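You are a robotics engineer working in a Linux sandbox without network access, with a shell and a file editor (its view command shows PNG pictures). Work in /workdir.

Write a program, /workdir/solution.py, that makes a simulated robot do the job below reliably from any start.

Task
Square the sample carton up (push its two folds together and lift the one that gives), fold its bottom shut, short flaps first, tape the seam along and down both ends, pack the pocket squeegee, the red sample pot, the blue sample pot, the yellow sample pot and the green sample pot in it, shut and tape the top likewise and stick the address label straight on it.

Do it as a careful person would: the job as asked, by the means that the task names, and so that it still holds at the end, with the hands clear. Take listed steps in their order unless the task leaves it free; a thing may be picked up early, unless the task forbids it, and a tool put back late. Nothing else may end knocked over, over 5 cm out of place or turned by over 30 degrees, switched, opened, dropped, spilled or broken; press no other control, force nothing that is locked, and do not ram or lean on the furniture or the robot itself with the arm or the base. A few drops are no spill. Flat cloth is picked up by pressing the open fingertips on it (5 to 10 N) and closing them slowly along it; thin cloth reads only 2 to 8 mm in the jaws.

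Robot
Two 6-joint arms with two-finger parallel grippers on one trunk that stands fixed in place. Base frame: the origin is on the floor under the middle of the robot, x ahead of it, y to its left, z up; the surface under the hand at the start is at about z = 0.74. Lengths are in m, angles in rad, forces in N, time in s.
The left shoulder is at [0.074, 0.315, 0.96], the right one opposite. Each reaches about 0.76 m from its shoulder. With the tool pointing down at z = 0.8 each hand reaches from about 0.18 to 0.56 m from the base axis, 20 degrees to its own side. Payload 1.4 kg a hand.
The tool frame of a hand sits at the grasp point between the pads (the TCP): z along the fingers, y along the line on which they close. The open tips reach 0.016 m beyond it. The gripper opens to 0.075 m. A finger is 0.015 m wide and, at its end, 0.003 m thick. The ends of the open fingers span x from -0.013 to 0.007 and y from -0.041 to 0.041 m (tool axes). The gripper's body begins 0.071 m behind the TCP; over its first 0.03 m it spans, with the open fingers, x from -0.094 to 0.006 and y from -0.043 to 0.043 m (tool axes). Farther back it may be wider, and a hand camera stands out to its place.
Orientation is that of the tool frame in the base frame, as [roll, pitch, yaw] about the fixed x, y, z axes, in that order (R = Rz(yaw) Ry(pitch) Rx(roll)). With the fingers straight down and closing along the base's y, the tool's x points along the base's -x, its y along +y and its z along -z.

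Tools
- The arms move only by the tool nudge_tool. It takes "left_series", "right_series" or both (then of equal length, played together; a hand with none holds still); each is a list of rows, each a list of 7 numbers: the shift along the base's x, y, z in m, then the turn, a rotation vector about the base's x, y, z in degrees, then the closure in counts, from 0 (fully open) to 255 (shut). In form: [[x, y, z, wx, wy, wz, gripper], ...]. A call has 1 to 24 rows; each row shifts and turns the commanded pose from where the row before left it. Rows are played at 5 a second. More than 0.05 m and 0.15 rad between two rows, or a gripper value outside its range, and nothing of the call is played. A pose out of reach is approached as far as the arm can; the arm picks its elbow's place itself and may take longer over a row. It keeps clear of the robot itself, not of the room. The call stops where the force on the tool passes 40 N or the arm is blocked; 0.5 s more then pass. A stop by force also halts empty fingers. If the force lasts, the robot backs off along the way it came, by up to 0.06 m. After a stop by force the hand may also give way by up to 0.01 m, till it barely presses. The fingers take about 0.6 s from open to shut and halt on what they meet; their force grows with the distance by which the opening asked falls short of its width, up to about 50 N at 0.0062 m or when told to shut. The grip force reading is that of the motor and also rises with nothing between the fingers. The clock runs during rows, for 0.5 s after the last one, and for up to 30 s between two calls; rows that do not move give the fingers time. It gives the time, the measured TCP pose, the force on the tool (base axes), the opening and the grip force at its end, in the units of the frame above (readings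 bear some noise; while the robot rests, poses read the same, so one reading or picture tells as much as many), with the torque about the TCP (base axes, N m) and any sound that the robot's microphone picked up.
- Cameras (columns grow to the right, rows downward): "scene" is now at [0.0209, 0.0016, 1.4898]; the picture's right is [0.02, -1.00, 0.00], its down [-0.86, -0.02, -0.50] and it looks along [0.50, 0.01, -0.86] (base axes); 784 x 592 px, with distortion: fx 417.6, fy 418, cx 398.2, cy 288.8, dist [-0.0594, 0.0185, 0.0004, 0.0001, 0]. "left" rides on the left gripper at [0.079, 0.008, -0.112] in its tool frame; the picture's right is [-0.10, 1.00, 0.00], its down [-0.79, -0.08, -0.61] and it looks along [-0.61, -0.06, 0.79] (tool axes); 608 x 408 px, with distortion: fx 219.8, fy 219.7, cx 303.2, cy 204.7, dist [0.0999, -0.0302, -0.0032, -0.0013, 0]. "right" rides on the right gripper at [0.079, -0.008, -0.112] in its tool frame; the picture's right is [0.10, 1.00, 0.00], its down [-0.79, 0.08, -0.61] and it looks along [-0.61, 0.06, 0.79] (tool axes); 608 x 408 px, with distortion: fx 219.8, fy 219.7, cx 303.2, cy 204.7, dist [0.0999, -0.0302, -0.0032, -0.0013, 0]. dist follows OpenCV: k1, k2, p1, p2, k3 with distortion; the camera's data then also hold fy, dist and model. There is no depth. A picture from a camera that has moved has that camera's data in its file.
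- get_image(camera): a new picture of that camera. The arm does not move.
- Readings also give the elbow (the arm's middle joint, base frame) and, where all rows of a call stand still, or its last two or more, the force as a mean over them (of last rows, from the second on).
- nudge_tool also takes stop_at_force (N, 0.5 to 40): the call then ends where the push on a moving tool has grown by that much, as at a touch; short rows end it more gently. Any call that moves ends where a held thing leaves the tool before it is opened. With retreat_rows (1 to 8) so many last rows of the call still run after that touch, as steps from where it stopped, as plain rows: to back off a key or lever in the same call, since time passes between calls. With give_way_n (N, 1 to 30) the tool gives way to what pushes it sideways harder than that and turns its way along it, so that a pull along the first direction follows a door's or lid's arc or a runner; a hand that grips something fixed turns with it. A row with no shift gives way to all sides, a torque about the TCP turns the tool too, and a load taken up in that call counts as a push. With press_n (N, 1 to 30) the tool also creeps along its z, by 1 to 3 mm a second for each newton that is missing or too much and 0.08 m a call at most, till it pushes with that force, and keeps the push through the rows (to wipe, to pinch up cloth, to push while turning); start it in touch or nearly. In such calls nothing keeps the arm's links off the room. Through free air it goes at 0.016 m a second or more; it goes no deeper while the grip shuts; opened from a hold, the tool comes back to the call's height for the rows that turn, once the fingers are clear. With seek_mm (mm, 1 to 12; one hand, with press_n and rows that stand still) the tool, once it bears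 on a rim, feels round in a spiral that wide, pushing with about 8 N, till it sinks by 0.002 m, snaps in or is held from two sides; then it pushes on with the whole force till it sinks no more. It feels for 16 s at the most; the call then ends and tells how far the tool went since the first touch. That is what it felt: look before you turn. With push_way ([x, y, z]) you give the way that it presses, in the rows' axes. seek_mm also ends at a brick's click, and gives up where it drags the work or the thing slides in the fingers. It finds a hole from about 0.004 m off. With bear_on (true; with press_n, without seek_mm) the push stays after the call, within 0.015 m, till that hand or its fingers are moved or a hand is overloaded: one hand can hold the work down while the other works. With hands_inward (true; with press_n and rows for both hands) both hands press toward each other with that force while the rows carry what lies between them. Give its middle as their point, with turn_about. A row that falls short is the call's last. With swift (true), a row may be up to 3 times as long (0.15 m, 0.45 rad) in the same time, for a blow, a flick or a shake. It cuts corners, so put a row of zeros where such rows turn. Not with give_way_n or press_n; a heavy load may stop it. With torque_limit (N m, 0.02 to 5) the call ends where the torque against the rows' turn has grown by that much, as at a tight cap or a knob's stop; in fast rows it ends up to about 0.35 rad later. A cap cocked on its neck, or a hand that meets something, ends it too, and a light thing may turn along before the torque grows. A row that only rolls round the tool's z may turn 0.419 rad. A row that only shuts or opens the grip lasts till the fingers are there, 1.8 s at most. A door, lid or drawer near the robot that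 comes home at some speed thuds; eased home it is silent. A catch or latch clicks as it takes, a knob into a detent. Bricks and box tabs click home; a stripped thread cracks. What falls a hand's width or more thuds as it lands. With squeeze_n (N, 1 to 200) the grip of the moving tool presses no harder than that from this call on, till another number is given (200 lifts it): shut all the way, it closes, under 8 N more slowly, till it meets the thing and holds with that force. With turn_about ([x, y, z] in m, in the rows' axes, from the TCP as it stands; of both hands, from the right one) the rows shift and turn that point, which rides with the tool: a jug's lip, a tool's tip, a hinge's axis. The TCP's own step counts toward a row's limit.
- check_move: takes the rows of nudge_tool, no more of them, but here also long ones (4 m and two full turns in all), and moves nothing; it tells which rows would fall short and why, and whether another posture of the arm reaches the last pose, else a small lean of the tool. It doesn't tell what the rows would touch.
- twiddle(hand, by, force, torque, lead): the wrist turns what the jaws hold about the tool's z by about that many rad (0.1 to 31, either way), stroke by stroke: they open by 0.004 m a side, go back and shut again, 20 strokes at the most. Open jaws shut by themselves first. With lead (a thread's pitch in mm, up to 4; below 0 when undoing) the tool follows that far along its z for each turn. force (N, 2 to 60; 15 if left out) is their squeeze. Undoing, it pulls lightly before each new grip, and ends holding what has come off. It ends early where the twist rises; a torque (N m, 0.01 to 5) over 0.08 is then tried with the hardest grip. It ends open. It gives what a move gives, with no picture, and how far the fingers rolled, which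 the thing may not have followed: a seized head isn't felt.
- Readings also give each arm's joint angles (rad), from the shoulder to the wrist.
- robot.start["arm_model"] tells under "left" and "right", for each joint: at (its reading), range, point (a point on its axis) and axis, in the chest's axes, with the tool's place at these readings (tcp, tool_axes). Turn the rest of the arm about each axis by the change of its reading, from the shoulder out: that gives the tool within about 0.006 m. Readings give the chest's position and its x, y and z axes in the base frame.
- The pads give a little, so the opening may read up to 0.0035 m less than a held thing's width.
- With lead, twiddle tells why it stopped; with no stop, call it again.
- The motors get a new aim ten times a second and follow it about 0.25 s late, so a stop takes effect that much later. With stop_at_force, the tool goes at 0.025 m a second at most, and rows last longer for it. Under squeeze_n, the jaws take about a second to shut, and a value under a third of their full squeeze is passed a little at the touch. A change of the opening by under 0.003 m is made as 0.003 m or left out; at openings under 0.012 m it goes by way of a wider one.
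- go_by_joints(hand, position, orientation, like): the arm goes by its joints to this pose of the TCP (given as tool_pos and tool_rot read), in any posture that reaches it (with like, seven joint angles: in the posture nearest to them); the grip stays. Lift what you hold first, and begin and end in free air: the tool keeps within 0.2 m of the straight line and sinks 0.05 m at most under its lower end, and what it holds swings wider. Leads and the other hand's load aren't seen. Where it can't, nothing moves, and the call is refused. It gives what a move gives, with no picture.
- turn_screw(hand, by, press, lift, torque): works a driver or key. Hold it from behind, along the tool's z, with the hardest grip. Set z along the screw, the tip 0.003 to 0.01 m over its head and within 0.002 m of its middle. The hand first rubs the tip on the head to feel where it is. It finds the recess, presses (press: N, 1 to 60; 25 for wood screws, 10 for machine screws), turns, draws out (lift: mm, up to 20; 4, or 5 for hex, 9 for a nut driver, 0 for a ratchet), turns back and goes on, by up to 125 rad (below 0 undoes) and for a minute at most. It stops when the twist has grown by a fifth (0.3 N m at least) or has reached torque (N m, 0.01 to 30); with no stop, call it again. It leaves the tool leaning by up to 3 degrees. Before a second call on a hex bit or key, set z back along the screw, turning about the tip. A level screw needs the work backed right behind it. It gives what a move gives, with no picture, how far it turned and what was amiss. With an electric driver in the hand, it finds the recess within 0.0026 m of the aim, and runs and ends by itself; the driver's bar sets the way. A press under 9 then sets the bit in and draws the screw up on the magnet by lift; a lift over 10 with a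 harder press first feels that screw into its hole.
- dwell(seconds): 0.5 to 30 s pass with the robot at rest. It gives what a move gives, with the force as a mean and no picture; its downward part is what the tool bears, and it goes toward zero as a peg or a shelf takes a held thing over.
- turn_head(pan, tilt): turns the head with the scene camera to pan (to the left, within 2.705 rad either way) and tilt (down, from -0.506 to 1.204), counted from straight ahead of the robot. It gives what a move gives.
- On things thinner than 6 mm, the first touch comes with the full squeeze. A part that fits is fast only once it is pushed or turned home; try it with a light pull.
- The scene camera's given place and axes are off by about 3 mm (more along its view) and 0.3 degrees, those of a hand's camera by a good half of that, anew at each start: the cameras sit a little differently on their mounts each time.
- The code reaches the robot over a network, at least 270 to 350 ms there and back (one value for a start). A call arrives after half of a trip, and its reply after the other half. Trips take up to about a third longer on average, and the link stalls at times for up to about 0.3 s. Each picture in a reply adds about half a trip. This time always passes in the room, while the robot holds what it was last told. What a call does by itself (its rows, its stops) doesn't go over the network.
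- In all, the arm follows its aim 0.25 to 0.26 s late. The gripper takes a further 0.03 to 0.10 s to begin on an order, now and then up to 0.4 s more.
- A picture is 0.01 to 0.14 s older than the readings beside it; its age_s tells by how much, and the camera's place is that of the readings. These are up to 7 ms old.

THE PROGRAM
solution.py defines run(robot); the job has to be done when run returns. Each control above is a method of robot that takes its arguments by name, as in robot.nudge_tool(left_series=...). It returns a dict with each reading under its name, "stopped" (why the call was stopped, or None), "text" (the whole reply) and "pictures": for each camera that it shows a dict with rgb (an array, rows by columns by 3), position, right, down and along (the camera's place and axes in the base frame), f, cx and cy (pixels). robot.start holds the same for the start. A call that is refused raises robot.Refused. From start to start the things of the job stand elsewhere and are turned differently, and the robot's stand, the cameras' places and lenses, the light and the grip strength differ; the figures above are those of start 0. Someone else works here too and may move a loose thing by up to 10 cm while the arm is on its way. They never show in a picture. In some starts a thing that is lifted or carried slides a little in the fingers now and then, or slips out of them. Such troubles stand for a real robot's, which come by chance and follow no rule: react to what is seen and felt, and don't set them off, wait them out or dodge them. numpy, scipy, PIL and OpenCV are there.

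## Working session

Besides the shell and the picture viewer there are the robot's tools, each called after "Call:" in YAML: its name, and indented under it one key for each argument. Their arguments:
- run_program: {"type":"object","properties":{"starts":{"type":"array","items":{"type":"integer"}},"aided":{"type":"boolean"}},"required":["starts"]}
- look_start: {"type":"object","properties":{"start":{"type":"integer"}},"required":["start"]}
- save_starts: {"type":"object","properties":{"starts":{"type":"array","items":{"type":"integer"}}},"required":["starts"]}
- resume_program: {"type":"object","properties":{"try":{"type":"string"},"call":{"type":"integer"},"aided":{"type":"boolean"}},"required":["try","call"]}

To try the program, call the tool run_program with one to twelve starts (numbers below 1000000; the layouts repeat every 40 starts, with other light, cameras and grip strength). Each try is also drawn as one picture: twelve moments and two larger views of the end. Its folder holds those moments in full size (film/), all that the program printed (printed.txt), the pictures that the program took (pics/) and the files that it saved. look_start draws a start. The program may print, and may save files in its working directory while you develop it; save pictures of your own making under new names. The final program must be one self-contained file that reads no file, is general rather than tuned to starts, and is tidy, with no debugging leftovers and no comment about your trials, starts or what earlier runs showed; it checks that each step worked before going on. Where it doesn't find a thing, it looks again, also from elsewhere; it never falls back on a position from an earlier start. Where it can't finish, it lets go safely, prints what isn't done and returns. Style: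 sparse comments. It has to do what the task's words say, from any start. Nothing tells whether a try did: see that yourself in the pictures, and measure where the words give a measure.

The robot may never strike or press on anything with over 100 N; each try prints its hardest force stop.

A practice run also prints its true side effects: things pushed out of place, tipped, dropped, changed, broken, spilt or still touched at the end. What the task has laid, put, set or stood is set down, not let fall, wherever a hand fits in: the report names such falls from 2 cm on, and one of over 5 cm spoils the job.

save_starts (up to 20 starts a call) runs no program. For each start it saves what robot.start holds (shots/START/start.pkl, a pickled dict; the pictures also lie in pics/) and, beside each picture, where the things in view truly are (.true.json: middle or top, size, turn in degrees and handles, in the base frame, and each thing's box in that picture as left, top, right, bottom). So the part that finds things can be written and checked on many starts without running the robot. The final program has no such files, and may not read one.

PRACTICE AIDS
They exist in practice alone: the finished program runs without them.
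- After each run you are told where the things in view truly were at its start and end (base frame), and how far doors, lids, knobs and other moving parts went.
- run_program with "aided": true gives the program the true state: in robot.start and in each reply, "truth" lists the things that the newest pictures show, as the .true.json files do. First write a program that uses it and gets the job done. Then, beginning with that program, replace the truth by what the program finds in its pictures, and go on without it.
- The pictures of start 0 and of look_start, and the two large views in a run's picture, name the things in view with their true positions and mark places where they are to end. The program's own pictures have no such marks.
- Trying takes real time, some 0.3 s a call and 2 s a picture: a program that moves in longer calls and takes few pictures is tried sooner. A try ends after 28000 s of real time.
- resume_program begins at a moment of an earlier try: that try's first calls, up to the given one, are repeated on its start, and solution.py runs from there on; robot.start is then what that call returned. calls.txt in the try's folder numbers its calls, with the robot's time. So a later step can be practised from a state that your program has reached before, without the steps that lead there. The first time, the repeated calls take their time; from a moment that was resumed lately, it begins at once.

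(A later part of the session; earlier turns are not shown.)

```bash
cd /workdir/dev; cat see.py find.py
```

```text
TABLE = 0.74
PARK = {h: (vec(0.27, 0.52 * SIDE[h], 0.99), rot(Z, 35 * SIDE[h]) @ rot(Y, -25) @ DOWN) for h in SIDE}


def box_corners(lo, hi):
    return np.array([[x, y, z] for x in (lo[0], hi[0]) for y in (lo[1], hi[1]) for z in (lo[2], hi[2])])


def hand_hulls(width):
    """Convex pieces that cover a hand, in tool axes."""
    w = width / 2
    hulls = [box_corners((-0.094, -0.05, -0.11), (0.008, 0.05, -0.069))]
    for s in (-1, 1):
        hulls.append(np.r_[box_corners((-0.013, s * w, 0.016), (0.007, s * (w + 0.004), 0.016)),
                           box_corners((-0.06, s * w, -0.085), (0.008, s * (w + 0.034), -0.06))])
    return hulls


def robot_mask(view, hands=None):
    """Where the robot may stand in front of the table."""
    mask = np.zeros((view.h, view.w), np.uint8)
    ball = box_corners((-1, -1, -1), (1, 1, 1)) * 0.6
    ball = np.r_[ball, np.eye(3), -np.eye(3)]
    solids = [box_corners((-0.1, -0.42, 0.85), (0.165, 0.42, 0.895))]
    for h, (p, R, width) in view.hands.items():
        if hands is not None and h not in hands:
            continue
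        solids += [p + c @ R.T for c in hand_hulls(width)]
        if h != view.name:
            P = chain(h, ik(h, p, R)[0])[2]
            links = [(P[0], P[1], 0.055), (P[1], P[2], 0.055), (P[2], P[3], 0.055), (P[3], P[4], 0.055),
                     (P[4], p + R @ vec(-0.044, 0, -0.1), 0.04),
                     (p + R @ vec(-0.02, 0, -0.13), p + R @ vec(0.085, 0, -0.122), 0.028)]
            solids += [np.r_[a + r * ball, b + r * ball] for a, b, r in links]
    for pts in solids:
        i, j = np.triu_indices(len(pts), 1)
        pts = np.concatenate([pts[i] + t * (pts[j] - pts[i]) for t in np.linspace(0, 1, 7)])
        c = (pts - view.p) @ view.R
        pts = pts[c[:, 2] > 0.45 * np.linalg.norm(c, axis=1)]
        if len(pts) > 2:
            cv2.fillConvexPoly(mask, cv2.convexHull(view.project(pts).astype(np.int32)), 1)
    mask = cv2.dilate(mask, np.ones((7, 7), np.uint8))
    mask[:3] = mask[-3:] = 1
    mask[:, :3] = mask[:, -3:] = 1
    return mask


def brightness(view):
    return cv2.GaussianBlur(np.log(view.rgb.astype(np.float32).mean(2) + 20), (0, 0), 0.8)


def along_edges(edges, spacing):
    points, tangents = [], []
    for a, b in edges:
        n = max(2, int(np.linalg.norm(b - a) / spacing))
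        points += [a + t * (b - a) for t in (np.arange(n) + 0.5) / n]
        tangents += [unit(b - a)] * n
    return np.array(points), np.array(tangents)


def flat_outline():
    """Outline of the flat carton about the middle of its lower long wall, anticlockwise."""
    a, b = 0.1228, 0.1268
    lines = [(-0.1, -a, 0.042, -a), (0.049, -b, 0.25, -b), (0.25, b, 0.049, b), (0.042, a, -0.1, a),
             (0.2513, -b, 0.2513, -0.055), (0.2553, -0.045, 0.2553, 0.045), (0.2513, 0.055, 0.2513, b),
             (-0.1013, a, -0.1013, 0.052), (-0.1053, 0.045, -0.1053, -0.045), (-0.1013, -0.052, -0.1013, -a)]

    def point(u, v):
        return vec(u, v, min(0.013, 0.0075 + (u + 0.105) * 0.035))
    return along_edges([(point(*l[:2]), point(*l[2:])) for l in lines], 0.008)


def on_table(x):
    return vec(x[0], x[1], TABLE), _rz(x[2])


def bright_edges(view, light, mask, points, inward, reach):
    """For each model point the strongest rise in brightness nearby, across its edge."""
    px = view.project(points)
    t = view.project(points + 0.002 * np.cross(inward, Z)) - px
    normal = np.c_[-t[:, 1], t[:, 0]] / (np.linalg.norm(t, axis=1)[:, None] + 1e-9)
    normal *= np.sign((normal * (view.project(points + 0.002 * inward) - px)).sum(1))[:, None]
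    s = np.arange(-reach, reach + 0.1, 0.25)
    line = px[:, None] + normal[:, None] * s[None, :, None]
    where = [line[..., 1], line[..., 0]]
    hidden = map_coordinates(mask, where, order=0, cval=1) > 0
    rise = np.gradient(map_coordinates(light, where, order=1, mode='nearest'), axis=1) * 4 * ~hidden
    k = rise.argmax(1)
    seen = ~hidden[:, len(s) // 2] & ((points - view.p) @ view.R[:, 2] > 0.03)
    return line[np.arange(len(px)), k], normal, seen & (rise.max(1) > 0.03) & (k > 0) & (k < len(s) - 1), seen


def find_flat(view):
    """Place and turn of the flat carton in a picture from the head, and how well it fits (0 to 1)."""
    points, tangents = flat_outline()
    inward = np.cross(Z, tangents)
    light, mask, cell = brightness(view), robot_mask(view), 0.003
    xs, ys = np.arange(-0.05, 0.95, cell), np.arange(-0.7, 0.7, cell)
    grid = np.stack([*np.meshgrid(xs, ys, indexing='ij'), np.full((len(xs), len(ys)), TABLE + 0.012)], -1)
    top = cv2.GaussianBlur(view.sample(grid, light), (0, 0), 1.0)
    free = view.sample(grid, 1.0 - mask.astype(np.float32)) > 0.99
    gx, gy = [g * free for g in np.gradient(top)]
    i0, i1, j0, j1 = 85, 235, 120, 345
    best = (-1e9,)
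    for yaw in np.radians(np.arange(-150, -29, 1.5)):
        R = _rz(yaw)
        score = np.zeros((i1 - i0, j1 - j0), np.float32)
        for (di, dj), n in zip(np.round((points[::2] @ R.T)[:, :2] / cell).astype(int).clip(-85, 95), inward[::2] @ R.T):
            part = np.s_[i0 + di:i1 + di, j0 + dj:j1 + dj]
            score += np.clip(gx[part] * n[0] + gy[part] * n[1], -0.02, 0.06)
        i, j = np.unravel_index(score.argmax(), score.shape)
        best = max(best, (score[i, j], xs[i0 + i], ys[j0 + j], yaw))
    x = np.array(best[1:])
    for reach in (4, 3, 2):
        o, R = on_table(x)
        target, normal, ok, seen = bright_edges(view, light, mask, o + points @ R.T, inward @ R.T, reach)

        def error(x):
            o, R = on_table(x)
            return ((view.project(o + points[ok] @ R.T) - target[ok]) * normal[ok]).sum(1)
        if ok.sum() < 20:
            return x, 0.0
        x = least_squares(error, x, loss='cauchy', f_scale=0.7).x
    return x, (abs(error(x)) < 1.5).sum() / len(points)


def survey_poses(body, h, flat, count, seed):
    """Varied postures from which the hand's camera sees most of the flat carton."""
    o, R = on_table(flat)
    middle = o + R @ vec(0.075, 0, 0.01)
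    rng, found = np.random.default_rng(seed), []
    for _ in range(3000):
        R = rot(Z, -SIDE[h] * rng.uniform(-20, 120)) @ rot(X, rng.uniform(-40, 40)) @ rot(Y, rng.uniform(-40, 25)) @ DOWN
        eye = middle - R @ unit(vec(-0.22, 0, 1)) * rng.uniform(0.29, 0.36)
        p = eye - R @ vec(0.079, 0, -0.112)
        q, margin = body.cal[h].joints(p, R)
        if margin > 0.25 and 0.88 < p[2] < 1.02 and eye[2] > 0.97 and 0.24 < p[0] < middle[0] + 0.04:
            found.append((q, (p, R)))
    chosen = [min(found, key=lambda f: np.linalg.norm(f[0][3:] - vec(1.0, PI / 2, 0)))]
    while len(chosen) < count:
        chosen.append(max(found, key=lambda f: min(np.linalg.norm(f[0] - c[0]) for c in chosen)))
    way = chosen[:1]
    rest = chosen[1:]
    while rest:
        way.append(rest.pop(int(np.argmin([np.linalg.norm(c[0] - way[-1][0]) for c in rest]))))
    return [pose for _, pose in way]


class Survey:
    """Fits both arms and the head's camera to pictures of the flat carton."""

    def __init__(self, body, view, flat):
        self.body, self.shots = body, []
        self.points, tangents = flat_outline()
        self.inward = np.cross(Z, tangents)
        self.x = np.r_[flat, np.zeros(42)]
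        self.sigma = np.r_[1.0, 1.0, 1.0, 0.003, 0.003, 0.005, np.radians([0.25] * 3), Calibration.SIGMA, Calibration.SIGMA]
        self.prior = self.x.copy()
        self.add(view)

    @staticmethod
    def part(h):
        return np.s_[9:27] if h == 'left' else np.s_[27:45]

    def place(self, view, x):
        if view.name == 'scene':
            p, R = view.given
            view.p, view.R = p + R @ x[3:6], R @ expm(x[6:9])
        else:
            view.p, view.R = Calibration(view.name, x[self.part(view.name)]).camera(view.reading, *view.given)

    def error(self, shot, x):
        view, target, normal, ok = shot
        self.place(view, x)
        o, R = on_table(x)
        return ((view.project(o + self.points[ok] @ R.T) - target[ok]) * normal[ok]).sum(1)

    def solve(self, shots, free, scale):
        def full(y):
            x = self.x.copy()
            x[free] = y
            return x

        def errors(y):
            x = full(y)
            e = np.concatenate([self.error(s, x) for s in shots]) / scale
            return np.r_[0.5 * np.sign(e) * np.sqrt(np.log1p(e * e)), ((x - self.prior) / self.sigma)[free]]
        return full(least_squares(errors, self.x[free], x_scale=self.sigma[free].clip(0, 0.05), max_nfev=12).x)

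    def match(self, view, light, mask, x, reach):
        self.place(view, x)
        o, R = on_table(x)
        *found, seen = bright_edges(view, light, mask, o + self.points @ R.T, self.inward @ R.T, reach)
        return (view, *found), seen.sum()

    def add(self, view):
        light, mask = brightness(view), robot_mask(view)
        if view.name == 'scene':
            self.shots.append(self.match(view, light, mask, self.x, 3)[0])
            return True
        known = [s for s in self.shots if s[0].name == view.name]
        free, before, best = self.part(view.name), self.x, (0.6, None, None)
        for reaches in ((8, 5, 3, 2), (28, 18, 12, 8, 5, 3, 2), (16, 12, 8, 5, 3, 2)):
            self.x = before
            for reach in reaches:
                shot, seen = self.match(view, light, mask, self.x, reach)
                self.x = self.solve(known + [shot], free, max(1.0, reach / 4))
            share = (abs(self.error(shot, self.x)) < 1.5).sum() / max(seen, 60)
            if share > best[0]:
                best = share, self.x, shot
            if share > 0.9:
                break
        self.x = before
        if best[1] is None:
            return False
        self.x = best[1]
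        self.shots.append(best[2])
        self.apply()
        return True

    def apply(self):
        for h in SIDE:
            self.body.cal[h] = Calibration(h, self.x[self.part(h)].copy())
            self.body.goal[h] = pressing(self.body.cal[h].true(*self.body.sent[h]))
        self.body.head = self.x[3:9].copy()

    def finish(self):
        self.x = self.solve(self.shots, np.s_[:], 1.0)
        self.apply()
        return self.x[:3].copy()


def swing(body, **goals):
    """Moves through free air, evenly in the joints."""
    ways = {}
    for h, goal in goals.items():
        q0, q1 = (body.cal[h].joints(*pose[:2])[0] for pose in (body.aim(h), goal))
        body.trim[h] = np.zeros(6)
        ways[h] = q0, q1
    n = max(int(np.ceil(np.abs(q1 - q0).max() / 0.095)) for q0, q1 in ways.values()) + 1
    return body.move(**{h: [body.cal[h].true(*chain(h, q0 + (q1 - q0) * (k + 1) / n)[:2]) for k in range(n)]
                        for h, (q0, q1) in ways.items()}, step=0.049, turn=0.148)


def calibrate(body):
    swing(body, **PARK)
    body.call('turn_head', pan=-0.1, tilt=1.0)
    view = body.look()
    flat, fit = find_flat(view)
    if fit < 0.5:
        raise Trouble('the flat carton was not found')
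    survey = Survey(body, view, flat)
    for h in SIDE:
        good = 0
        for pose in survey_poses(body, h, flat, 6, 0):
            swing(body, **{h: pose})
            good += survey.add(body.look(h))
        swing(body, **{h: PARK[h]})
        if good < 3:
            raise Trouble(f'the {h} hand could not be checked against the carton')
    return survey.finish()


POTS = {'red': 2, 'blue': 221, 'yellow': 52, 'green': 135}
HALF_L, HALF_W, FLAP = 0.107, 0.0765, 0.075


def turns(axis, deg):
    return Rotation.from_rotvec(np.radians(np.reshape(deg, (-1, 1))) * axis).as_matrix()


def box_edges(half, least=0.02):
    steps, edges = np.linspace(-0.85, 0.85, 6), []
    for k in np.flatnonzero(2 * vec(*half) > least):
        for a, b in ((-1, -1), (-1, 1), (1, -1), (1, 1)):
            edges.append(np.roll(np.c_[steps, np.full(6, a), np.full(6, b)], k, axis=1) * half)
    return np.array(edges)


def ring_edges(radius):
    a = np.linspace(0, 2 * PI, 48, endpoint=False).reshape(8, 6)
    return radius * np.stack([np.cos(a), np.sin(a), 0 * a], -1)


class Shape:
    """Boxes, upright drums and level rings that stand on the table at x, y and a turn in degrees."""

    def __init__(self, boxes=(), drums=(), rings=()):
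        self.centres = np.array([part[0] for part in (*boxes, *drums, *rings)], float)
        self.solids = [(vec(*half), 0.0) for _, half in boxes] + [(vec(r, r, h), r) for _, r, h in drums]
        self.edges = [box_edges(half) for _, half in boxes] + [np.zeros((0, 6, 3))] * len(drums) + [ring_edges(r) for _, r in rings]

    def local(self, x):
        return np.broadcast_to(self.centres, (len(x), *self.centres.shape)), np.broadcast_to(np.eye(3), (len(x), len(self.centres), 3, 3))

    def parts(self, x):
        (p, R), turn = self.local(x), turns(Z, x[:, 2])
        return np.c_[x[:, :2], np.full(len(x), TABLE)][:, None] + p @ turn.transpose(0, 2, 1), turn[:, None] @ R

    def blocks(self, x):
        p, R = self.parts(np.array([x], float))
        return [(p[0, i], R[0, i], *solid) for i, solid in enumerate(self.solids)]

    def points(self, x, chosen=None):
        p, R = self.parts(x)
        local = np.concatenate(self.edges)
        part = np.concatenate([np.full(len(e), i) for i, e in enumerate(self.edges)])
        if chosen is not None:
            local, part = local[chosen], part[chosen]
        return p[:, part, None] + local @ R[:, part].transpose(0, 1, 3, 2)


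class Carton(Shape):
    """The carton rolled forward by 0 (top flaps away), 90 (bottom up), 180 or 270 degrees (top up).
    After x, y and turn come the angle of its walls and the folds of the short and the two long flaps at its open end."""

    def __init__(self, roll):
        self.roll = roll
        self.solids = [(vec(*half), 0.0) for w, h, f in 2 * [(0.105, 0.0505, 0.1005), (0.075, 0.0465, 0.071)]
                       for half in ((w, h, 0.002), (f, FLAP / 2, 0.002), (f, FLAP / 2, 0.002))]
        self.edges = [box_edges(half) for half, _ in self.solids]

    def local(self, x):
        n, shear = len(x), x[:, 3]
        p, R, corner = [], [], np.zeros((n, 3))
        for i in range(4):
            wall = turns(-Y, i // 2 * 180 + i % 2 * shear)
            w, h, _ = self.solids[3 * i][0]
            middle = corner + wall @ vec(w, 0, -0.0017)
            corner = corner + wall @ vec(2 * w, 0, 0)
            p.append(middle), R.append(wall)
            for end in (-1, 1):
                shut = end == -1 and self.roll > 90
                fold = np.full(n, 90.0) if shut else x[:, (5, 4, 6, 4)[i]] * ((end == -1) == (self.roll <= 90))
                flap = wall @ turns(X, end * fold)
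                p.append(middle + wall @ vec(0, end * h, 0) + flap @ vec(0, end * FLAP / 2, 0)), R.append(flap)
        p, R = np.stack(p, 1), np.stack(R, 1)
        p = p - p[:, ::3].mean(1, keepdims=True)
        roll = rot(-X, self.roll)
        height = {90: 0.126, 270: 0.0528}.get(self.roll, 0.0037 + 0.075 * np.sin(np.radians(shear))[:, None, None])
        return p @ roll.T + height * Z, roll @ R


POT = Shape(drums=[((0, 0, 0.025), 0.027, 0.0208)], rings=[((0, 0, 0.046), 0.027)])
SQUEEGEE = Shape([((0, 0.011, 0.015), (0.045, 0.016, 0.011)), ((0, -0.016, 0.015), (0.045, 0.011, 0.003))])
TRAY = Shape([((0, 0, 0.011), (0.085, 0.125, 0.001))])
FEEDER = Shape([((0, 0.026, 0.037), (0.06, 0.059, 0.037)), ((0, 0, 0.075), (0.038, 0.057, 0.0003))])
GUN = Shape([((-0.092, -0.017, 0.027), (0.062, 0.012, 0.014))], [((0.036, 0.009, 0.027), 0.053, 0.0265), ((0.128, -0.04, 0.027), 0.026, 0.0265)],
            [((0.036, 0.009, 0.055), 0.037), ((0.036, 0.009, 0.054), 0.053)])


def in_sight(view, points, blocks):
    seen = (points - view.p) @ view.R[:, 2] > 0.03
    for centre, R, half, rounding in blocks:
        start, d = (points - centre) @ R, (view.p - points) @ R + 1e-9
        t = np.stack([(s * np.maximum(half - 0.0004 - vec(0.2, 0.2, 0) * rounding, 1e-4) - start) / d for s in (-1, 1)])
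        seen &= (t.min(0).max(-1) > t.max(0).min(-1)) | (t.max(0).min(-1) < 0)
    return seen


def slopes(view, blur):
    """Gradients of the colours, relative to the brightness around, and none where the robot stands."""
    if not hasattr(view, 'free'):
        view.free, view.slopes = 1 - robot_mask(view).astype(np.float32), {}
    if blur not in view.slopes:
        picture = view.rgb.astype(np.float32)
        scale = blur * view.free / (cv2.GaussianBlur(picture.mean(2), (0, 0), 3 * blur + 2) + 20)
        smooth = cv2.GaussianBlur(picture, (0, 0), blur)
        view.slopes[blur] = [g * scale[..., None] for g in np.gradient(smooth, axis=(1, 0))]
    return view.slopes[blur]


def edge_strength(view, points, seen, blur):
    px = view.project(points).astype(np.float32)
    t = np.gradient(px, axis=-2)
    t *= seen[..., None] / (np.linalg.norm(t, axis=-1, keepdims=True) + 1e-6)
    flat = px.reshape(len(px), -1, 2)
    gx, gy = (cv2.remap(g, flat, None, cv2.INTER_LINEAR).reshape(*px.shape[:-1], 3) for g in slopes(view, blur))
    return np.linalg.norm((gx * t[..., 1:] - gy * t[..., :1]).sum(-2), axis=-1) / np.maximum(seen.sum(-1), 1)


def fit(view, shape, guess, span, others=(), count=1200):
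    """The shape's numbers within span of the guess that best explain the picture's edges, and the share found."""
    rng, best, span = np.random.default_rng(0), vec(*guess), vec(*span)
    x = best + span * rng.uniform(-1, 1, (count, len(span)))
    spread = span * 1.5 / count ** (1 / max(3, np.count_nonzero(span)))
    for _ in range(9):
        points = shape.points(best[None])[0]
        seen = in_sight(view, points, shape.blocks(best) + list(others))
        chosen = seen.sum(1) > 2
        if not chosen.any():
            return best, 0.0
        px = view.project(points[chosen])
        pixels = np.linalg.norm(view.project(shape.points(best[None] + spread * vec(1, 1, 1, 0, 0, 0, 0)[:len(span)], chosen)[0]) - px, axis=-1).mean()
        blur = min((0.8, 1.3, 2.0, 3.0, 4.5), key=lambda b: abs(b - 0.6 * pixels))
        weight = seen[chosen].mean(1) * np.sqrt(np.linalg.norm(px[:, 0] - px[:, -1], axis=1))
        strength = np.concatenate([edge_strength(view, shape.points(part, chosen), seen[chosen], blur) for part in np.array_split(x, len(x) // 1200 + 1)])
        order = np.argsort(-(np.log1p(strength / 0.05) @ weight))
        best, found = x[order[0]], np.tanh(strength[order[0]] / 0.05)
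        x = np.repeat(x[order[:20]], 20, axis=0)
        x[np.arange(400) % 20 > 0] += spread * rng.normal(size=(380, len(span))) * (rng.random((380, len(span))) < 0.7)
        spread = spread * 0.68
    free = view.sample(shape.points(best[None], chosen)[0], view.free).mean(1)
    return best, float(found @ weight / max(free @ weight, 0.5 * weight.sum()))


def top_view(view, z, cell=0.002):
    """Points of a level plane, with the hue, saturation and value seen there."""
    grid = np.stack(np.meshgrid(np.arange(0.1, 0.9, cell), np.arange(-0.85, 0.7, cell), [z], indexing='ij'), -1)[:, :, 0]
    slopes(view, 1.3)
    colour = view.sample(grid, cv2.GaussianBlur(view.rgb, (0, 0), 0.8) * view.free[..., None] / 255)
    colour *= ((grid - view.p) @ view.R[:, 2] > 0.45 * np.linalg.norm(grid - view.p, axis=-1))[..., None]
    return (grid, *cv2.split(cv2.cvtColor(colour, cv2.COLOR_RGB2HSV)))


def patches(grid, mask, least):
    """The points of each connected patch of at least that many cells, the largest first."""
    count, label, stats, _ = cv2.connectedComponentsWithStats(cv2.morphologyEx(mask.astype(np.uint8), cv2.MORPH_OPEN, np.ones((3, 3))))
    return [grid[label == i][:, :2] for i in np.argsort(-stats[:, 4]) if i and stats[i, 4] >= least]


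def near_hue(hue, middle, within):
    return abs((hue - middle + 180) % 360 - 180) < within


def heading(d):
    return np.degrees(np.arctan2(d[1], d[0]))


def long_way(points):
    return np.linalg.eigh(np.cov(points.T))[1][:, 1]


def surest(fits, least):
    x, share = max(fits, key=lambda f: f[1], default=(None, 0))
    return x if share > least else None


def find_pot(view, colour, avoid=lambda p: False):
    grid, hue, sat, val = top_view(view, TABLE + 0.046)
    if colour == 'yellow':
        mask = near_hue(hue, 54, 12) & (sat > np.where(val > 0.93, 0.2, 0.42))
    else:
        mask = near_hue(hue, POTS[colour], 12 if colour == 'red' else 24) & (sat > np.where(val > 0.85, 0.13, 0.28))
    mask &= (val > 0.2) & (grid[..., 1] > -0.22)
    lid, fits = mask | (val > 0.96), []
    for patch in patches(grid, mask, 90):
        if np.ptp(patch @ long_way(patch)) < 0.11 and not avoid(patch.mean(0)):
            x, share = fit(view, POT, (*patch.mean(0), 0), (0.034, 0.034, 0), count=600)
            away = np.linalg.norm(grid[..., :2] - x[:2], axis=-1)
            fits.append((x, share * lid[away < 0.024].mean() ** 2 * min(1.0, mask[away < 0.045].sum() / 150)))
    return surest(fits, 0.55)


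def find_squeegee(view, pots=(), avoid=lambda p: False):
    grid, hue, sat, val = top_view(view, TABLE + 0.018)
    mask = near_hue(hue, 48, 13) & (sat > 0.36) & (val > 0.35) & (grid[..., 1] > -0.22)
    others, fits = [b for x in pots for b in POT.blocks(x)], []
    for level in (0.36, 0.5, 0.62):
        for patch in patches(grid, mask & (sat > level), 200):
            d = long_way(patch)
            length, width = np.ptp(patch @ d), np.ptp(patch @ vec(-d[1], d[0]))
            if 0.06 < length < 0.11 and width < 0.6 * length and not avoid(patch.mean(0)):
                for s in (-1, 1):
                    x, share = fit(view, SQUEEGEE, (*patch.mean(0) + 0.014 * s * vec(-d[1], d[0]), heading(s * d)), (0.014, 0.014, 9), others, 500)
                    wood, blade = (cv2.cvtColor(view.sample(c + np.linspace(-0.03, 0.03, 7)[None, :, None] * R[:, 0] + half[2] * Z) / np.float32(255), cv2.COLOR_RGB2HSV)[0].mean(0)
                                   for c, R, half, _ in SQUEEGEE.blocks(x))
                    if blade[1] > wood[1] + 0.08 and wood[2] > 0.7 * blade[2] and near_hue(wood[0], 40, 22):
                        fits.append((x, share))
    return surest(fits, 0.5)


def find_label(view):
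    grid, hue, sat, val = top_view(view, TABLE + 0.075)
    ground = cv2.morphologyEx(val, cv2.MORPH_OPEN, np.ones((61, 61)))
    mask = cv2.morphologyEx(((sat < 0.2) & (val > 1.7 * ground + 0.1)).astype(np.uint8), cv2.MORPH_CLOSE, np.ones((7, 7)))
    fits = []
    for patch in patches(grid, mask * (grid[..., 1] < -0.1), 1100):
        middle, size, turn = cv2.minAreaRect(patch.astype(np.float32))
        if 0.06 < min(size) < 0.09 and 0.085 < max(size) < 0.13:
            fits.append(fit(view, FEEDER, (*middle, (turn + 90 * (size[0] > size[1])) % 180 - 180), (0.012, 0.012, 6), count=500))
    return surest(fits, 0.6)


def find_gun(view):
    grid, hue, sat, val = top_view(view, TABLE + 0.04)
    red = patches(grid, near_hue(hue, 2, 12) & (sat > 0.45) & (val > 0.1) & (grid[..., 1] < -0.2), 250)
    fits = []
    for handle in red:
        d = long_way(handle)
        for hub in red:
            way = hub.mean(0) - handle.mean(0)
            if np.ptp(handle @ d) > 0.08 and 0.09 < abs(way @ d) < 0.18 and np.ptp(hub @ long_way(hub)) < 0.095:
                yaw = heading(d * np.sign(way @ d))
                guess = 0.5 * (hub.mean(0) + handle.mean(0)) + (rot(Z, yaw) @ vec(0.028, 0.004, 0))[:2]
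                fits.append(fit(view, GUN, (*guess, yaw), (0.025, 0.025, 10)))
    return surest(fits, 0.6)


def find_tray(view, squeegee, pots):
    middle, turn = np.mean([x[:2] for x in (squeegee, *pots)], axis=0), squeegee[2]
    others = [b for x in pots for b in POT.blocks(x)]
    return surest([fit(view, TRAY, (*middle, turn), (0.035, 0.035, 12), others)], 0.4)


def find_poster(view):
    """The two ends of the poster's foot."""
    grid, hue, sat, val = top_view(view, TABLE + 0.004)
    pale = cv2.morphologyEx(((sat < 0.2) & (val > 0.27)).astype(np.uint8), cv2.MORPH_CLOSE, np.ones((5, 5)))
    found = patches(grid, pale * (grid[..., 0] > 0.45) * (abs(grid[..., 1] + 0.13) < 0.37), 4000)
    if not found:
        return None
    foot = np.array([found[0][found[0][:, 1] == y].min(0) for y in np.unique(found[0][:, 1])])
    lines = [np.polyfit(foot[[i, i + 30], 1], foot[[i, i + 30], 0], 1) for i in range(len(foot) - 30)]
    on = max((abs(np.polyval(l, foot[:, 1]) - foot[:, 0]) < 0.004 for l in lines if abs(l[0]) < 0.6), key=np.sum, default=np.zeros(1))
    if on.sum() < 90:
        return None
    ends = foot[on, 1][[0, -1]]
    return np.c_[np.polyval(np.polyfit(foot[on, 1], foot[on, 0], 1), ends), ends]


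def find_table_edge(view):
    """The least x at which the table is seen to be."""
    grid, hue, sat, val = top_view(view, TABLE)
    wood = (near_hue(hue, 30, 14) & (sat > 0.22))[:, abs(grid[0, :, 1]) < 0.35]
    share = wood.sum(1) / np.maximum((val > 0)[:, abs(grid[0, :, 1]) < 0.35].sum(1), 60)
    return grid[np.argmax(np.convolve(share > 0.55, np.ones(12), 'valid') == 12), 0, 0]
```

```bash
cd /workdir/dev; cat room.py job.py gun.py dbg.py
```

```text
def beads(a, b, radius, count):
    return np.c_[np.linspace(a, b, count), np.full(count, radius)]


def finger_beads():
    z = np.linspace(0.0145, -0.068, 9)
    thick = np.interp(z, (-0.05, -0.012, 0.016), (0.022, 0.006, 0.003))
    back = np.interp(z, (-0.068, -0.038, -0.009, 0.016), (-0.075, -0.056, -0.033, -0.013))
    return np.concatenate([beads((0.007 - t / 2, t / 2, z), (x + t / 2, t / 2, z), t / 2, 4) for z, t, x in zip(z, thick, back)])


FINGER = finger_beads()
PALM = np.concatenate([beads((-0.009, y, -0.086), (-0.079, y, -0.086), 0.016, 4) for y in (-0.028, 0, 0.028)] + [
    beads((-0.044, 0, -0.115), (-0.044, 0, -0.166), 0.032, 3), beads((-0.01, 0, -0.135), (0.07, 0, -0.122), 0.007, 6), [(0.083, 0, -0.117, 0.019)]])
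LINKS = np.array([(0, t, 1 - t, 0) for t in (0, 0.5)] + [(1 - t, t, 0, 0) for t in np.linspace(0, 0.9, 8)] + [(0, 0, 1 - t, t) for t in (0.5, 1)])
NOTHING = np.zeros((0, 4))


def carried(balls, p, R):
    return np.c_[p + balls[:, :3] @ R.T, balls[:, 3]]


def arm_beads(h, pose, width=0.0, load=NOTHING):
    """Balls (x, y, z, radius) that cover the load and the fingers, and those that cover the rest of the arm."""
    finger = FINGER + vec(0, width / 2, 0, 0)
    _, _, P, axes = chain(h, ik(h, *pose[:2])[0])
    links = np.c_[LINKS @ (P[2], P[3], P[4], P[4] + 0.075 * SIDE[h] * axes[4]), np.full(len(LINKS), 0.04)]
    return carried(np.r_[load, finger, finger * vec(1, -1, 1, 1)], *pose[:2]), np.r_[carried(PALM, *pose[:2]), links]


class Blocks:
    """Boxes (middle, axes, half sizes, rounding about their z) to keep clear of."""

    def __init__(self, blocks):
        self.middle, self.R, self.half, self.rounding = map(np.array, zip(*blocks))

    def clearance(self, balls):
        d, r = abs((balls[:, :3] - self.middle[:, None]) @ self.R) - self.half[:, None], self.rounding[:, None]

        def outside(a, b):
            return np.hypot(np.maximum(a, 0), np.maximum(b, 0)) + np.minimum(np.maximum(a, b), 0)
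        return (outside(outside(d[..., 0] + r, d[..., 1] + r) - r, d[..., 2]) - balls[:, 3]).min()


def between(a, b):
    return (cdist(a[:, :3], b[:, :3]) - a[:, None, 3] - b[None, :, 3]).min()


def standing_at(x):
    return vec(x[0], x[1], TABLE), rot(Z, x[2])


class Room:
    """What stands where, and how the arms get about in between."""

    def __init__(self, body):
        self.body, self.things, self.edge = body, {}, 0.0
        self.held = {h: NOTHING for h in SIDE}
        self.fixed = [(vec(0.02, 0, 0.872), np.eye(3), vec(0.155, 0.43, 0.03), 0.0), (vec(0, 0, 1.2), np.eye(3), vec(0.05, 0.05, 0.32), 0.05)]

    def add_poster(self, ends):
        u = unit(vec(*ends[1] - ends[0], 0))
        R = frame(rot(u, 15) @ Z, u)
        self.fixed.append((vec(*ends.mean(0), TABLE) + R @ vec(0, -0.02, 0.14), R, vec(max(np.linalg.norm(ends[1] - ends[0]) / 2, 0.21), 0.02, 0.145), 0.0))

    def blocks(self, skip=()):
        return self.fixed + [b for name, (shape, x) in self.things.items() if name not in skip for b in shape.blocks(x)]

    def judge(self, h, skip=(), width=0.0, load=NOTHING, more=(), apart=False):
        """A function that tells how much room, in m, a pose leaves; 0.1 rad to a joint's limit counts as 0.01 m."""
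        blocks = Blocks(self.blocks(skip) + list(more))
        other = 'left' if h == 'right' else 'right'
        beside = np.concatenate(arm_beads(other, self.body.pose(other), self.body.width(other), self.held[other]))

        def room(pose):
            tips, arm = arm_beads(h, pose, width, load)
            balls = np.r_[tips, arm]
            return min(0.1 * self.body.margin(h, pose), blocks.clearance(balls), (arm[:, 2] - arm[:, 3]).min() - TABLE,
                       between(balls, beside) if apart else 1.0)
        return room

    def route(self, h, goal):
        """Poses through free air to the goal, straight in the joints or by a detour."""
        cal, width = self.body.cal[h], max(self.body.width(h), 0.075 * (1 - self.body.grip[h] / 255))
        room = self.judge(h, width=width, load=self.held[h], apart=True, more=[(vec(0.6, 0, TABLE - 0.1), np.eye(3), vec(1, 1, 0.1), 0.0)])
        ends = self.body.aim(h), goal
        q0, q1 = (np.clip(cal.joints(*pose[:2])[0], Q_MIN + 0.07, Q_MAX - 0.07) for pose in ends)
        tight = [room(pose) for pose in ends]
        rng, detours = np.random.default_rng(0), []
        for _ in range(150):
            shares = np.sort(rng.uniform(0, 1, rng.integers(1, 3))).round(rng.integers(0, 2))
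            raised = vec(0, -0.25, -0.1, 0.1, 0, 0) + vec(0.25, 0.2, 0.25, 0.35, 0.25, 0.2) * rng.normal(size=(len(shares), 6))
            detours.append([q0, *np.clip(q0 + shares[:, None] * (q1 - q0) + raised * rng.uniform(0.3, 1.5), Q_MIN + vec(0.25, 0.25, 0.6, 0.25, 0.25, 0.25), Q_MAX - 0.25), q1])
        best = -1.0, None
        for way in [[q0, q1]] + sorted(detours, key=lambda w: np.linalg.norm(np.diff(w, axis=0), axis=1).sum()):
            stations = np.concatenate([np.linspace(a, b, int(abs(b - a).max() / 0.085) + 2)[1:] for a, b in zip(way, way[1:])])
            worst = 1.0
            for q in rng.permutation(stations):
                need = min(0.015, *(t + 0.02 * np.linalg.norm(q - e) for t, e in zip(tight, (q0, q1))))
                worst = min(worst, room(cal.true(*chain(h, q)[:2])) - need)
                if worst < best[0]:
                    break
            if worst > best[0]:
                best = worst, stations
            if worst > -0.003:
                break
        return [cal.true(*chain(h, q)[:2]) for q in best[1][:-1]] + [goal], best[0]

    def travel(self, **goals):
        """Takes the hands through free air, together if their ways stay apart."""
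        self.body.relax(*goals)
        ways = {h: self.route(h, goal) for h, goal in goals.items()}
        if len(ways) == 2:
            n = max(len(way) for way, _ in ways.values())
            even = {h: way + way[-1:] * (n - len(way)) for h, (way, _) in ways.items()}
            gaps = [between(*(np.concatenate(arm_beads(h, even[h][k], self.body.width(h), self.held[h])) for h in SIDE)) for k in range(n)]
            if min(gaps) > min(0.03, gaps[0] - 0.003, gaps[-1] - 0.003) and min(spare for _, spare in ways.values()) > -0.01:
                return self.arrive(even)
            for h in sorted(ways, key=lambda h: -ways[h][1]):
                self.travel(**{h: goals[h]})
        else:
            self.arrive({h: way for h, (way, _) in ways.items()})

    def arrive(self, ways):
        for attempt in range(3):
            if self.body.move(**ways, step=0.049, turn=0.148):
                return
            for h in ways:
                self.body.anchor(h)
            ways = {h: self.route(h, way[-1])[0] for h, way in ways.items()}
        raise Trouble('an arm is blocked')


def eased(room, pose, pivot, shift=0.0, enough=0.012, fault=lambda pose: 0.0):
    """The pose, turned about a point of the tool and shifted sideways as little as gives it enough room."""
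    point = pose[0] + pose[1] @ pivot

    def bent(d):
        R = expm(0.15 * d[:3]) @ pose[1]
        return point + shift * vec(d[3], d[4], 0) - R @ pivot, R

    def cost(d):
        return -min(room(bent(d)), enough) + 0.0006 * np.linalg.norm(d) + fault(bent(d))
    rng, best = np.random.default_rng(0), np.zeros(5)
    least = cost(best)
    if least > -enough + 1e-4:
        for size in np.geomspace(0.9, 0.08, 160):
            trial = best + size * rng.normal(size=5) * vec(1, 1, 1, shift > 0, shift > 0)
            value = cost(trial)
            if value < least:
                best, least = trial, value
    return bent(best)


def way_up(room, pose, pivot, height, step=0.028):
    """Poses that lead up from this one, bent as far as the reach and the things around ask."""
    way, count = [pose], int(np.ceil(height / step))
    for k in range(count):
        way.append(eased(room, shifted(way[-1], height / count * Z), pivot, 0.005, min(0.014, room(pose) + 0.003 * (k + 1))))
    return way


HALF_L, HALF_W = 0.107, 0.0765
TIP = vec(-0.003, 0, 0.016)


def leaning(toward, deg, camera):
    """Tool axes for fingers that point down while the hand leans toward a level direction."""
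    a = np.radians(deg)
    return frame(-unit(toward) * np.sin(a) - Z * np.cos(a), camera)


def touch(point, R, force=(0, 0, 0), tip=TIP):
    return pressing((point - R @ tip, R), force, point)


def both(body, poses, **options):
    return body.move(**{h: [p[h] for p in poses] for h in SIDE}, **options)


def clamp(c, u, pitch, force=0.0, gap=0.0, lean=42):
    """Both closed hands on the end walls of a carton with middle c and long axis u (to the right)."""
    poses = {}
    for h in SIDE:
        n = -SIDE[h] * u
        R = rot(u, pitch) @ leaning(n, lean, np.cross(u, Z))
        poses[h] = touch(c + (HALF_L + gap) * n, R, -force * n, vec(-0.003, 0, 0.0165))
    return poses


def short_flap(h, rim, u, a, moment=0.0):
    n, near, t = -SIDE[h] * u, np.cross(u, Z), np.radians(a)
    out, r = n * np.cos(t) + Z * np.sin(t), np.interp(a, (80, 135), (0.06, 0.042))
    point = rim + HALF_L * n + r * (Z * np.cos(t) - n * np.sin(t)) + 0.003 * out + 0.032 * near
    return touch(point, leaning(n, np.interp(a, (0, 90, 135), (35, 28, 16)), near), -moment / r * out)


def fold_short(body, rim, u):
    def at(a, loaded=True):
        return {h: short_flap(h, rim, u, a, loaded * np.interp(a, (-5, 0, 30, 140), (0, 0.08, 0.2, 0.42))) for h in SIDE}
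    both(body, [at(-25)])
    body.settle('left', 'right')
    both(body, [at(a) for a in range(-15, 136, 10)], step=0.012)
    tell(body, 'short deep'); body.look(); angles(body)
    body.call('dwell', seconds=30)
    both(body, [at(a, max(0.0, (a - 85) / 50)) for a in range(125, 54, -10)], step=0.015)
    both(body, [{h: shifted(p, 0.06 * Z - 0.05 * SIDE[h] * u) for h, p in at(55, 0).items()}])


def long_flap(h, rim, u, a, moment=0.0):
    n, t = SIDE[h] * np.cross(Z, u), np.radians(a)
    out = n * np.cos(t) + Z * np.sin(t)
    point = rim + 0.004 * Z + HALF_W * n + 0.054 * (Z * np.cos(t) - n * np.sin(t)) + 0.003 * out - 0.004 * SIDE[h] * u
    if h == 'left':
        R, tip = leaning(0.3 * n - u, 50, -n), vec(0.006, 0, 0.016)
    else:
        R, tip = leaning(n + 0.6 * u, 48, n + 0.6 * u), vec(np.interp(a, (0, 70), (-0.01, 0.005)), 0, 0.016)
    return touch(point, R, -moment / 0.054 * out, tip)


def holding(rim, u, s, force, height=0.0):
    return touch(rim + (0.006 + height) * Z + s * u, leaning(-u, 45, -u), -force * Z, vec(0.007, 0, 0.016))


def fold_long(body, rim, u):
    def at(a, loaded=True):
        return {h: long_flap(h, rim, u, a, loaded * np.interp(a, (-5, 0, 20, 90), (0, 0.15, 0.35, 0.5))) for h in SIDE}
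    swing(body, **{h: shifted(p, 0.05 * Z) for h, p in at(-22).items()})
    both(body, [at(-22)])
    body.settle('left', 'right')
    for a in (-8, 0, 5, 10, 16, 23, 30, 38, 46, 54, 62, 70, 78, 85, 88):
        body.follow([at(a)], step=0.012)
        if a in (16, 38, 62, 88):
            tell(body, f'long {a} {body.extra("left").round(1)} {body.extra("right").round(1)}')
            body.look(); angles(body)
    body.call('dwell', seconds=30)
    body.follow([at(a, max(0.0, (a - 50) / 40)) for a in range(80, 39, -10)], step=0.015)
    body.relax('left', 'right')
    both(body, [at(20, 0)], step=0.015)
    body.move(right=shifted(at(10, 0)['right'], 0.04 * Z + 0.1 * u), left=shifted(at(20, 0)['left'], 0.04 * Z))
    tell(body, 'free'); body.look(); angles(body)


def hold_down(body, rim, u, s):
    body.jaws(left=0.07, rows=1)
    body.move(left=holding(rim, u, s, 0, 0.08))
    body.move(left=holding(rim, u, s, 0, 0.05))
    body.settle('left')
    body.follow([{'left': holding(rim, u, s, f, z)} for f, z in ((2, 0.032), (5, 0.022), (9, 0.012), (14, 0.002))], step=0.012)
    body.jaws(left=0.036)
    body.follow([{'left': holding(rim, u, s, 18)}] * 2, yielding=('left',), step=0.012)
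    tell(body, 'held'); body.look(); angles(body)


def carry(body, c, u, c1, u1, pitch=48):
    swing(body, **clamp(c + 0.1 * Z, u, pitch, 0, 0.04))
    both(body, [clamp(c, u, pitch, 0, 0.02)])
    body.settle('left', 'right')
    both(body, [clamp(c, u, pitch), clamp(c, u, pitch, 6), clamp(c + 0.02 * Z, u, pitch, 6), clamp(c1 + 0.02 * Z, u1, pitch, 6),
                clamp(c1 - 0.002 * Z, u1, pitch, 6), clamp(c1, u1, pitch), clamp(c1, u1, pitch, 0, 0.03)], step=0.012, turn=0.05)
    both(body, [clamp(c1 + 0.16 * Z, u1, pitch, 0, 0.03, 10)])


def flip(body, c, u, c1, below, ahead):
    """Rolls the carton a quarter turn forward; its middle is so far from the lower and the forward side."""
    first, last, u1 = 66, -22, -Y
    c, c1 = vec(*c[:2], TABLE + below), vec(*c1[:2], TABLE + ahead)
    swing(body, **clamp(vec(*c[:2], 1.02), u, 50, 0, 0.04, 15))
    both(body, [clamp(c + 0.04 * Z, u, first, 0, 0.03), clamp(c, u, first, 0, 0.02)])
    body.settle('left', 'right')
    both(body, [clamp(c, u, first), clamp(c, u, first, 6)], step=0.008, rest=2)
    tell(body, 'clamped')
    way = [clamp(c + 0.02 * Z, u, first, 6)]
    for a in np.linspace(0, first - last, 12):
        height = below * np.cos(np.radians(a)) + ahead * np.sin(np.radians(a)) + np.interp(a, (0, 60, 88), (0.02, 0.016, 0.006))
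        way.append(clamp(vec(*c1[:2], TABLE + height), u1, first - a, 6))
    both(body, way, step=0.02, turn=0.08)
    tell(body, 'turned'); body.look(); angles(body)
    both(body, [clamp(c1 - 0.002 * Z, u1, last, 6), clamp(c1, u1, last), clamp(c1, u1, last, 0, 0.03)], step=0.008)
    both(body, [clamp(c1 + 0.03 * Z, u1, 20, 0, 0.04), clamp(vec(*c1[:2], 1.02), u1, 50, 0, 0.05, 15)])


ROLLER = vec(0.139, -0.049, 0)
GRIP_AT = vec(-0.055, -0.017, -0.006)
GRIP = rot(Y, -15) @ DOWN @ rot(Z, 180)


def upright_gun(u, lean):
    """The gun's axes, nose down, to lay tape along -u."""
    return rot(np.cross(Z, u), -lean) @ np.column_stack([-Z, u, np.cross(u, Z)])


def rolling(point, G, force=(0, 0, 0)):
    return pressing((point + G @ (GRIP_AT - ROLLER), G @ GRIP), force, point)


def roller_now(body):
    p, R = body.pose('right')
    G = R @ GRIP.T
    return p + G @ (ROLLER - GRIP_AT), G


def take_gun(body, o, yaw):
    g = o + rot(Z, yaw) @ GRIP_AT
    while body.margin('right', (g, rot(Z, yaw) @ GRIP)) < 0.1:
        yaw += 2
    R = rot(Z, yaw) @ GRIP
    body.jaws(right=0.07, rows=1)
    swing(body, right=(g + 0.2 * Z, rot(Z, 15) @ R))
    body.move(right=(g + 0.05 * Z, R))
    body.settle('right')
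    body.move(right=(g, R), step=0.015)
    body.settle('right')
    body.jaws(right=0, rows=5)
    body.load['right'] = 3.7, GRIP.T @ (vec(0.015, 0, 0) - GRIP_AT)
    body.move(right=[(g + 0.1 * Z, R), (g + vec(0, 0.05, 0.25), rot(Z, 15) @ R)], step=0.025)


def corner_hold(top, u, force, height=0.0):
    w = np.cross(Z, u)
    return touch(top - 0.07 * u + 0.054 * w + height * Z, leaning(w - u, 58, vec(-1, 1, 0)), -force * Z, vec(0.004, 0, 0.016))


def lay_tape(body, rim, u):
    top, end, r = rim + 0.006 * Z, HALF_L + 0.002, 0.012

    def go(*way):
        ok = body.move(right=[rolling(top + s * u + z * Z, upright_gun(u, lean), f) for s, z, lean, f in way], step=0.008, turn=0.05)
        gtell(body, f'{way[-1][0]:.3f} {way[-1][1]:.3f} {way[-1][2]} {ok}', top, u)
    body.move(right=rolling(top + (end + r + 0.015) * u - 0.055 * Z, upright_gun(u, 5)), step=0.025)
    body.settle('right')
    go((end + r, -0.055, 5, 0 * u), (end + r, -0.055, 5, -4 * u))
    go((end + r, -0.012, 5, -4 * u))
    go((end + r, -0.008, 5, -1 * u), (end + r, 0.018, 8, -0.5 * u))
    go((end - 0.012, 0.018, 12, 0 * u))
    body.settle('right')
    go((end - 0.014, r, 12, 0 * u), (end - 0.016, r, 12, -6 * Z))
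    go((0.025, r, 15, -9 * Z))
    body.look(); angles(body)
    keep(body, 'half', rim=rim, u=u)
    body.relax('left')
    p = pressing(body.pose('left'))
    body.move(left=[shifted(p, 0.02 * Z)], step=0.015)
    body.jaws(left=0, rows=1)
    body.move(left=[corner_hold(top, u, 0, 0.03), corner_hold(top, u, 0, 0.012)], step=0.02)
    body.settle('left')
    body.follow([{'left': corner_hold(top, u, f)} for f in (3, 8, 12, 12)], yielding=('left',), step=0.012)
    body.look(); angles(body)
    go((-0.02, r, 20, -8 * Z), (-0.085, r, 36, -8 * Z))
    go((-0.1, r, 42, -4 * Z), (-end - 0.008, 0.006, 45, -2 * Z))
    body.look(); angles(body)
    go((-end - r, -0.012, 47, 0 * u), (-end - r, -0.014, 47, 4 * u))
    go((-end - r, -0.058, 47, 4 * u))
    body.look(); angles(body)
    keep(body, 'down', rim=rim, u=u)
    for lean in (42, 37, 32):
        go((-end - r, -0.058, lean, 4 * u))
    go((-end - r, -0.058, 32, 0 * u), (-end - 0.03, -0.05, 30, 0 * u), (-end - 0.03, 0.0, 22, 0 * u))
    go((-end - 0.02, 0.06, 15, 0 * u))
    body.move(right=rolling(top + 0.2 * u + 0.07 * Z, upright_gun(u, 10)))
    body.look(); angles(body)


import pickle, time, os, sys, traceback
np.set_printoptions(precision=4, suppress=True, linewidth=200)
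LOG = open('log.txt', 'w')


def log(*a):
    print(*a, file=LOG, flush=True)


class Counted:
    def __init__(self, robot, n=0):
        self._r, self.n, self.start, self.Refused = robot, n, robot.start, robot.Refused
        self.truth = {t['name']: t for t in robot.start.get('truth') or []}
        self.fresh = []
        self.pics = 0

    def __getattr__(self, name):
        f = getattr(self._r, name)

        def g(**kw):
            r = f(**kw)
            self.n += 1
            if r.get('truth'):
                self.fresh = [t['name'] for t in r['truth']]
                self.truth.update({t['name']: t for t in r['truth']})
            if name != 'get_image':
                extra = [l for l in r['text'].split('\n') if not l.startswith(('time_s', 'left_', 'right_', 'chest', 'head pan', 'left joints', 'right joints'))]
                if r.get('stopped') or extra:
                    log(f'  #{self.n} {name}', [e[:160] for e in extra if not e.startswith('stops so far')] or '')
            return r
        return g


_look = Body.look


def _dbg_look(self, camera='scene'):
    v = _look(self, camera)
    n = self.robot.n
    v.n = n
    v.truth = {k: self.robot.truth[k] for k in self.robot.fresh}
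    os.makedirs('v', exist_ok=True)
    pickle.dump(v.__dict__, open(f'v/{n:04d}_{camera}.pkl', 'wb'))
    cv2.imwrite(f'v/{n:04d}_{camera}.jpg', v.rgb[..., ::-1] if camera == 'scene' else v.rgb[::-1, ::-1, ::-1], [1, 95])
    return v


Body.look = _dbg_look


RAW = []


def tell(b, tag='', hands=('left', 'right')):
    RAW.append((b.robot.n, tag, dict(b.sent), {k: v for k, v in b.last.items() if k not in ('pictures', 'truth', 'text')}))
    pickle.dump(RAW, open('raw.pkl', 'wb'))
    s = f'#{b.robot.n} t={b.last["time_s"]} {tag}'
    for h in hands:
        (p, R), (p0, R0) = b.pose(h), b.aim(h)
        s += f' | {h[0]} {(p * 1000).round()} lag {((p - p0) * 1000).round()} {np.degrees(logm(R @ R0.T)).round(1)} F {b.force(h).round()} w {b.width(h) * 1000:.1f}'
    log(s)


def angles(b):
    T = b.robot.truth
    log('   ', ' '.join(''.join(w[0] for w in k[14:].split()).replace('f', 'F', 1 if 'front' in k else 0).rstrip('f') + f"={T[k]['now']:g}" for k in sorted(b.robot.fresh) if 'now' in T[k]),
        *[(k[-6:], T[k]['centre'], T[k]['yaw'], T[k]['tilt']) for k in b.robot.fresh if k in ('sample carton', 'red tape gun')])


def keep(b, tag, **more):
    d = {k: v for k, v in b.__dict__.items() if k not in ('robot', 'cal')}
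    d['last'] = {k: v for k, v in b.last.items() if k != 'pictures'}
    pickle.dump((d, {h: c.x for h, c in b.cal.items()}, b.robot.n, b.robot.truth, more), open(f'state_{tag}.pkl', 'wb'))
    log(f'KEEP {tag} at call {b.robot.n} t={b.last["time_s"]}')


def restore(robot, run, tag):
    d, cal, n, truth, more = pickle.load(open(f'/workdir/runs/{run}/state_{tag}.pkl', 'rb'))
    b = Body.__new__(Body)
    b.__dict__.update(d)
    b.robot = Counted(robot, n)
    b.robot.truth = truth
    b.cal = {h: Calibration(h, x) for h, x in cal.items()}
    if not hasattr(b, 'goal'):
        b.goal = {h: pressing(b.cal[h].true(*b.sent[h])) for h in SIDE}
        b.trim = {h: np.zeros(6) for h in SIDE}
        b.load = {h: (0.0, np.zeros(3)) for h in SIDE}
    return b, more


def eye_pose(b, h, target, eye, axis=(-0.3, 0, 1)):
    """Hand pose whose camera stands at eye and sees target; the roll with the best margin."""
    a, d, best = unit(axis), unit(target - eye), None
    R0 = Rotation.align_vectors([d], [a])[0].as_matrix()
    for r in range(0, 360, 10):
        R = rot(d, r) @ R0
        pose = eye - R @ vec(0.079, 0, -0.112), R
        m = min(b.margin(h, pose), 0.5) + pose[0][2] * 0.5
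        if best is None or m > best[0]:
            best = m, pose
    log('eye pose margin', round(b.margin(h, best[1]), 2), best[1][0])
    return best[1]


def resume_raw(robot, run, tag, raw_run, n, **grip):
    b, m = restore(robot, run, tag)
    b.robot.n = n
    b.last = robot.start
    b.sent = [r for r in pickle.load(open(f'/workdir/runs/{raw_run}/raw.pkl', 'rb')) if r[0] <= n][-1][2]
    b.grip.update(grip)
    return b, m


def carton_truth(b):
    """Front wall's frame from the newest picture."""
    T = b.robot.truth
    c = T['sample carton inside'] if 'sample carton inside' in b.robot.fresh else None
    if 'sample carton' in b.robot.fresh:
        c = T['sample carton']
        return vec(*c['centre'][:2], TABLE), rot(Z, c['yaw'])
    C = rot(Z, c['yaw'])
    return vec(*c['top'][:2], TABLE) + 0.0445 * C[:, 1], C


def wall_angle(b):
    T = b.robot.truth
    for k in b.robot.fresh:
        if k.endswith(('left wall', 'right wall')): return T[k]['now']
    return 180 - T['sample carton back wall']['now']


def stand_truth(b):
    """Middle, long axis and shear of the standing carton."""
    T = b.robot.truth
    f = [k for k in b.robot.fresh if k.startswith('sample carton')]
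    pts = {k[14:].split()[0]: vec(*T[k]['pivot']) if 0 else vec(*T[k]['centre']) for k in f if k.endswith('wall')}
    if 'sample carton' in f: pts['front'] = vec(*T['sample carton']['centre'])
    for k in f:
        if k.endswith('flap') and k.split()[2] not in pts: pts[k.split()[2]] = vec(*T[k]['pivot'])
    return pts


_move = Body.move


def _dbg_move(self, left=None, right=None, **kw):
    for h, w in (('left', left), ('right', right)):
        if w is None: continue
        w = w if isinstance(w, list) else [w]
        ms = [self.cal[h].joints(*p[:2]) for p in w]
        k = int(np.argmin([m for _, m in ms])); q, m = ms[k]
        if m < 0.08:
            log(f'  !! #{self.robot.n + 1} {h} margin {m:.2f} at {k}/{len(w)} j{int(np.argmin(np.minimum(q - Q_MIN, Q_MAX - q))) + 1} {w[k][0].round(3)}')
    return _move(self, left=left, right=right, **kw)


Body.move = _dbg_move


def fix_frame(b, d=(0.011, 0.002, 0.001)):
    d = vec(*d)
    for h in SIDE:
        x = b.cal[h].x.copy(); x[6:9] += d
        b.cal[h] = Calibration(h, x); b.goal[h] = shifted(b.goal[h], d)


def standing(b):
    P = stand_truth(b)
    u = unit((P['right'] - P['left']) * vec(1, 1, 0)) if 'right' in P and 'left' in P else None
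    if u is None:
        c = b.robot.truth['sample carton inside']
        return vec(*c['top'][:2], 0.913), rot(Z, c['yaw']) @ X
    return vec(*(0.5 * (P['left'] + P['right']))[:2], 0.913), u


def gtell(b, tag, rim, u):
    r, G = roller_now(b)
    p, R = b.aim('right')
    r0 = p + R @ GRIP.T @ (ROLLER - GRIP_AT)
    C = np.column_stack([u, np.cross(Z, u), Z])
    log(f'#{b.robot.n} {tag} roller {((r - rim) @ C * 1000).round()} lag {((r - r0) @ C * 1000).round()} F {(b.force("right") @ C).round()} Fl {(b.force("left") @ C).round()} l {((b.pose("left")[0] - rim) @ C * 1000).round()}')
```

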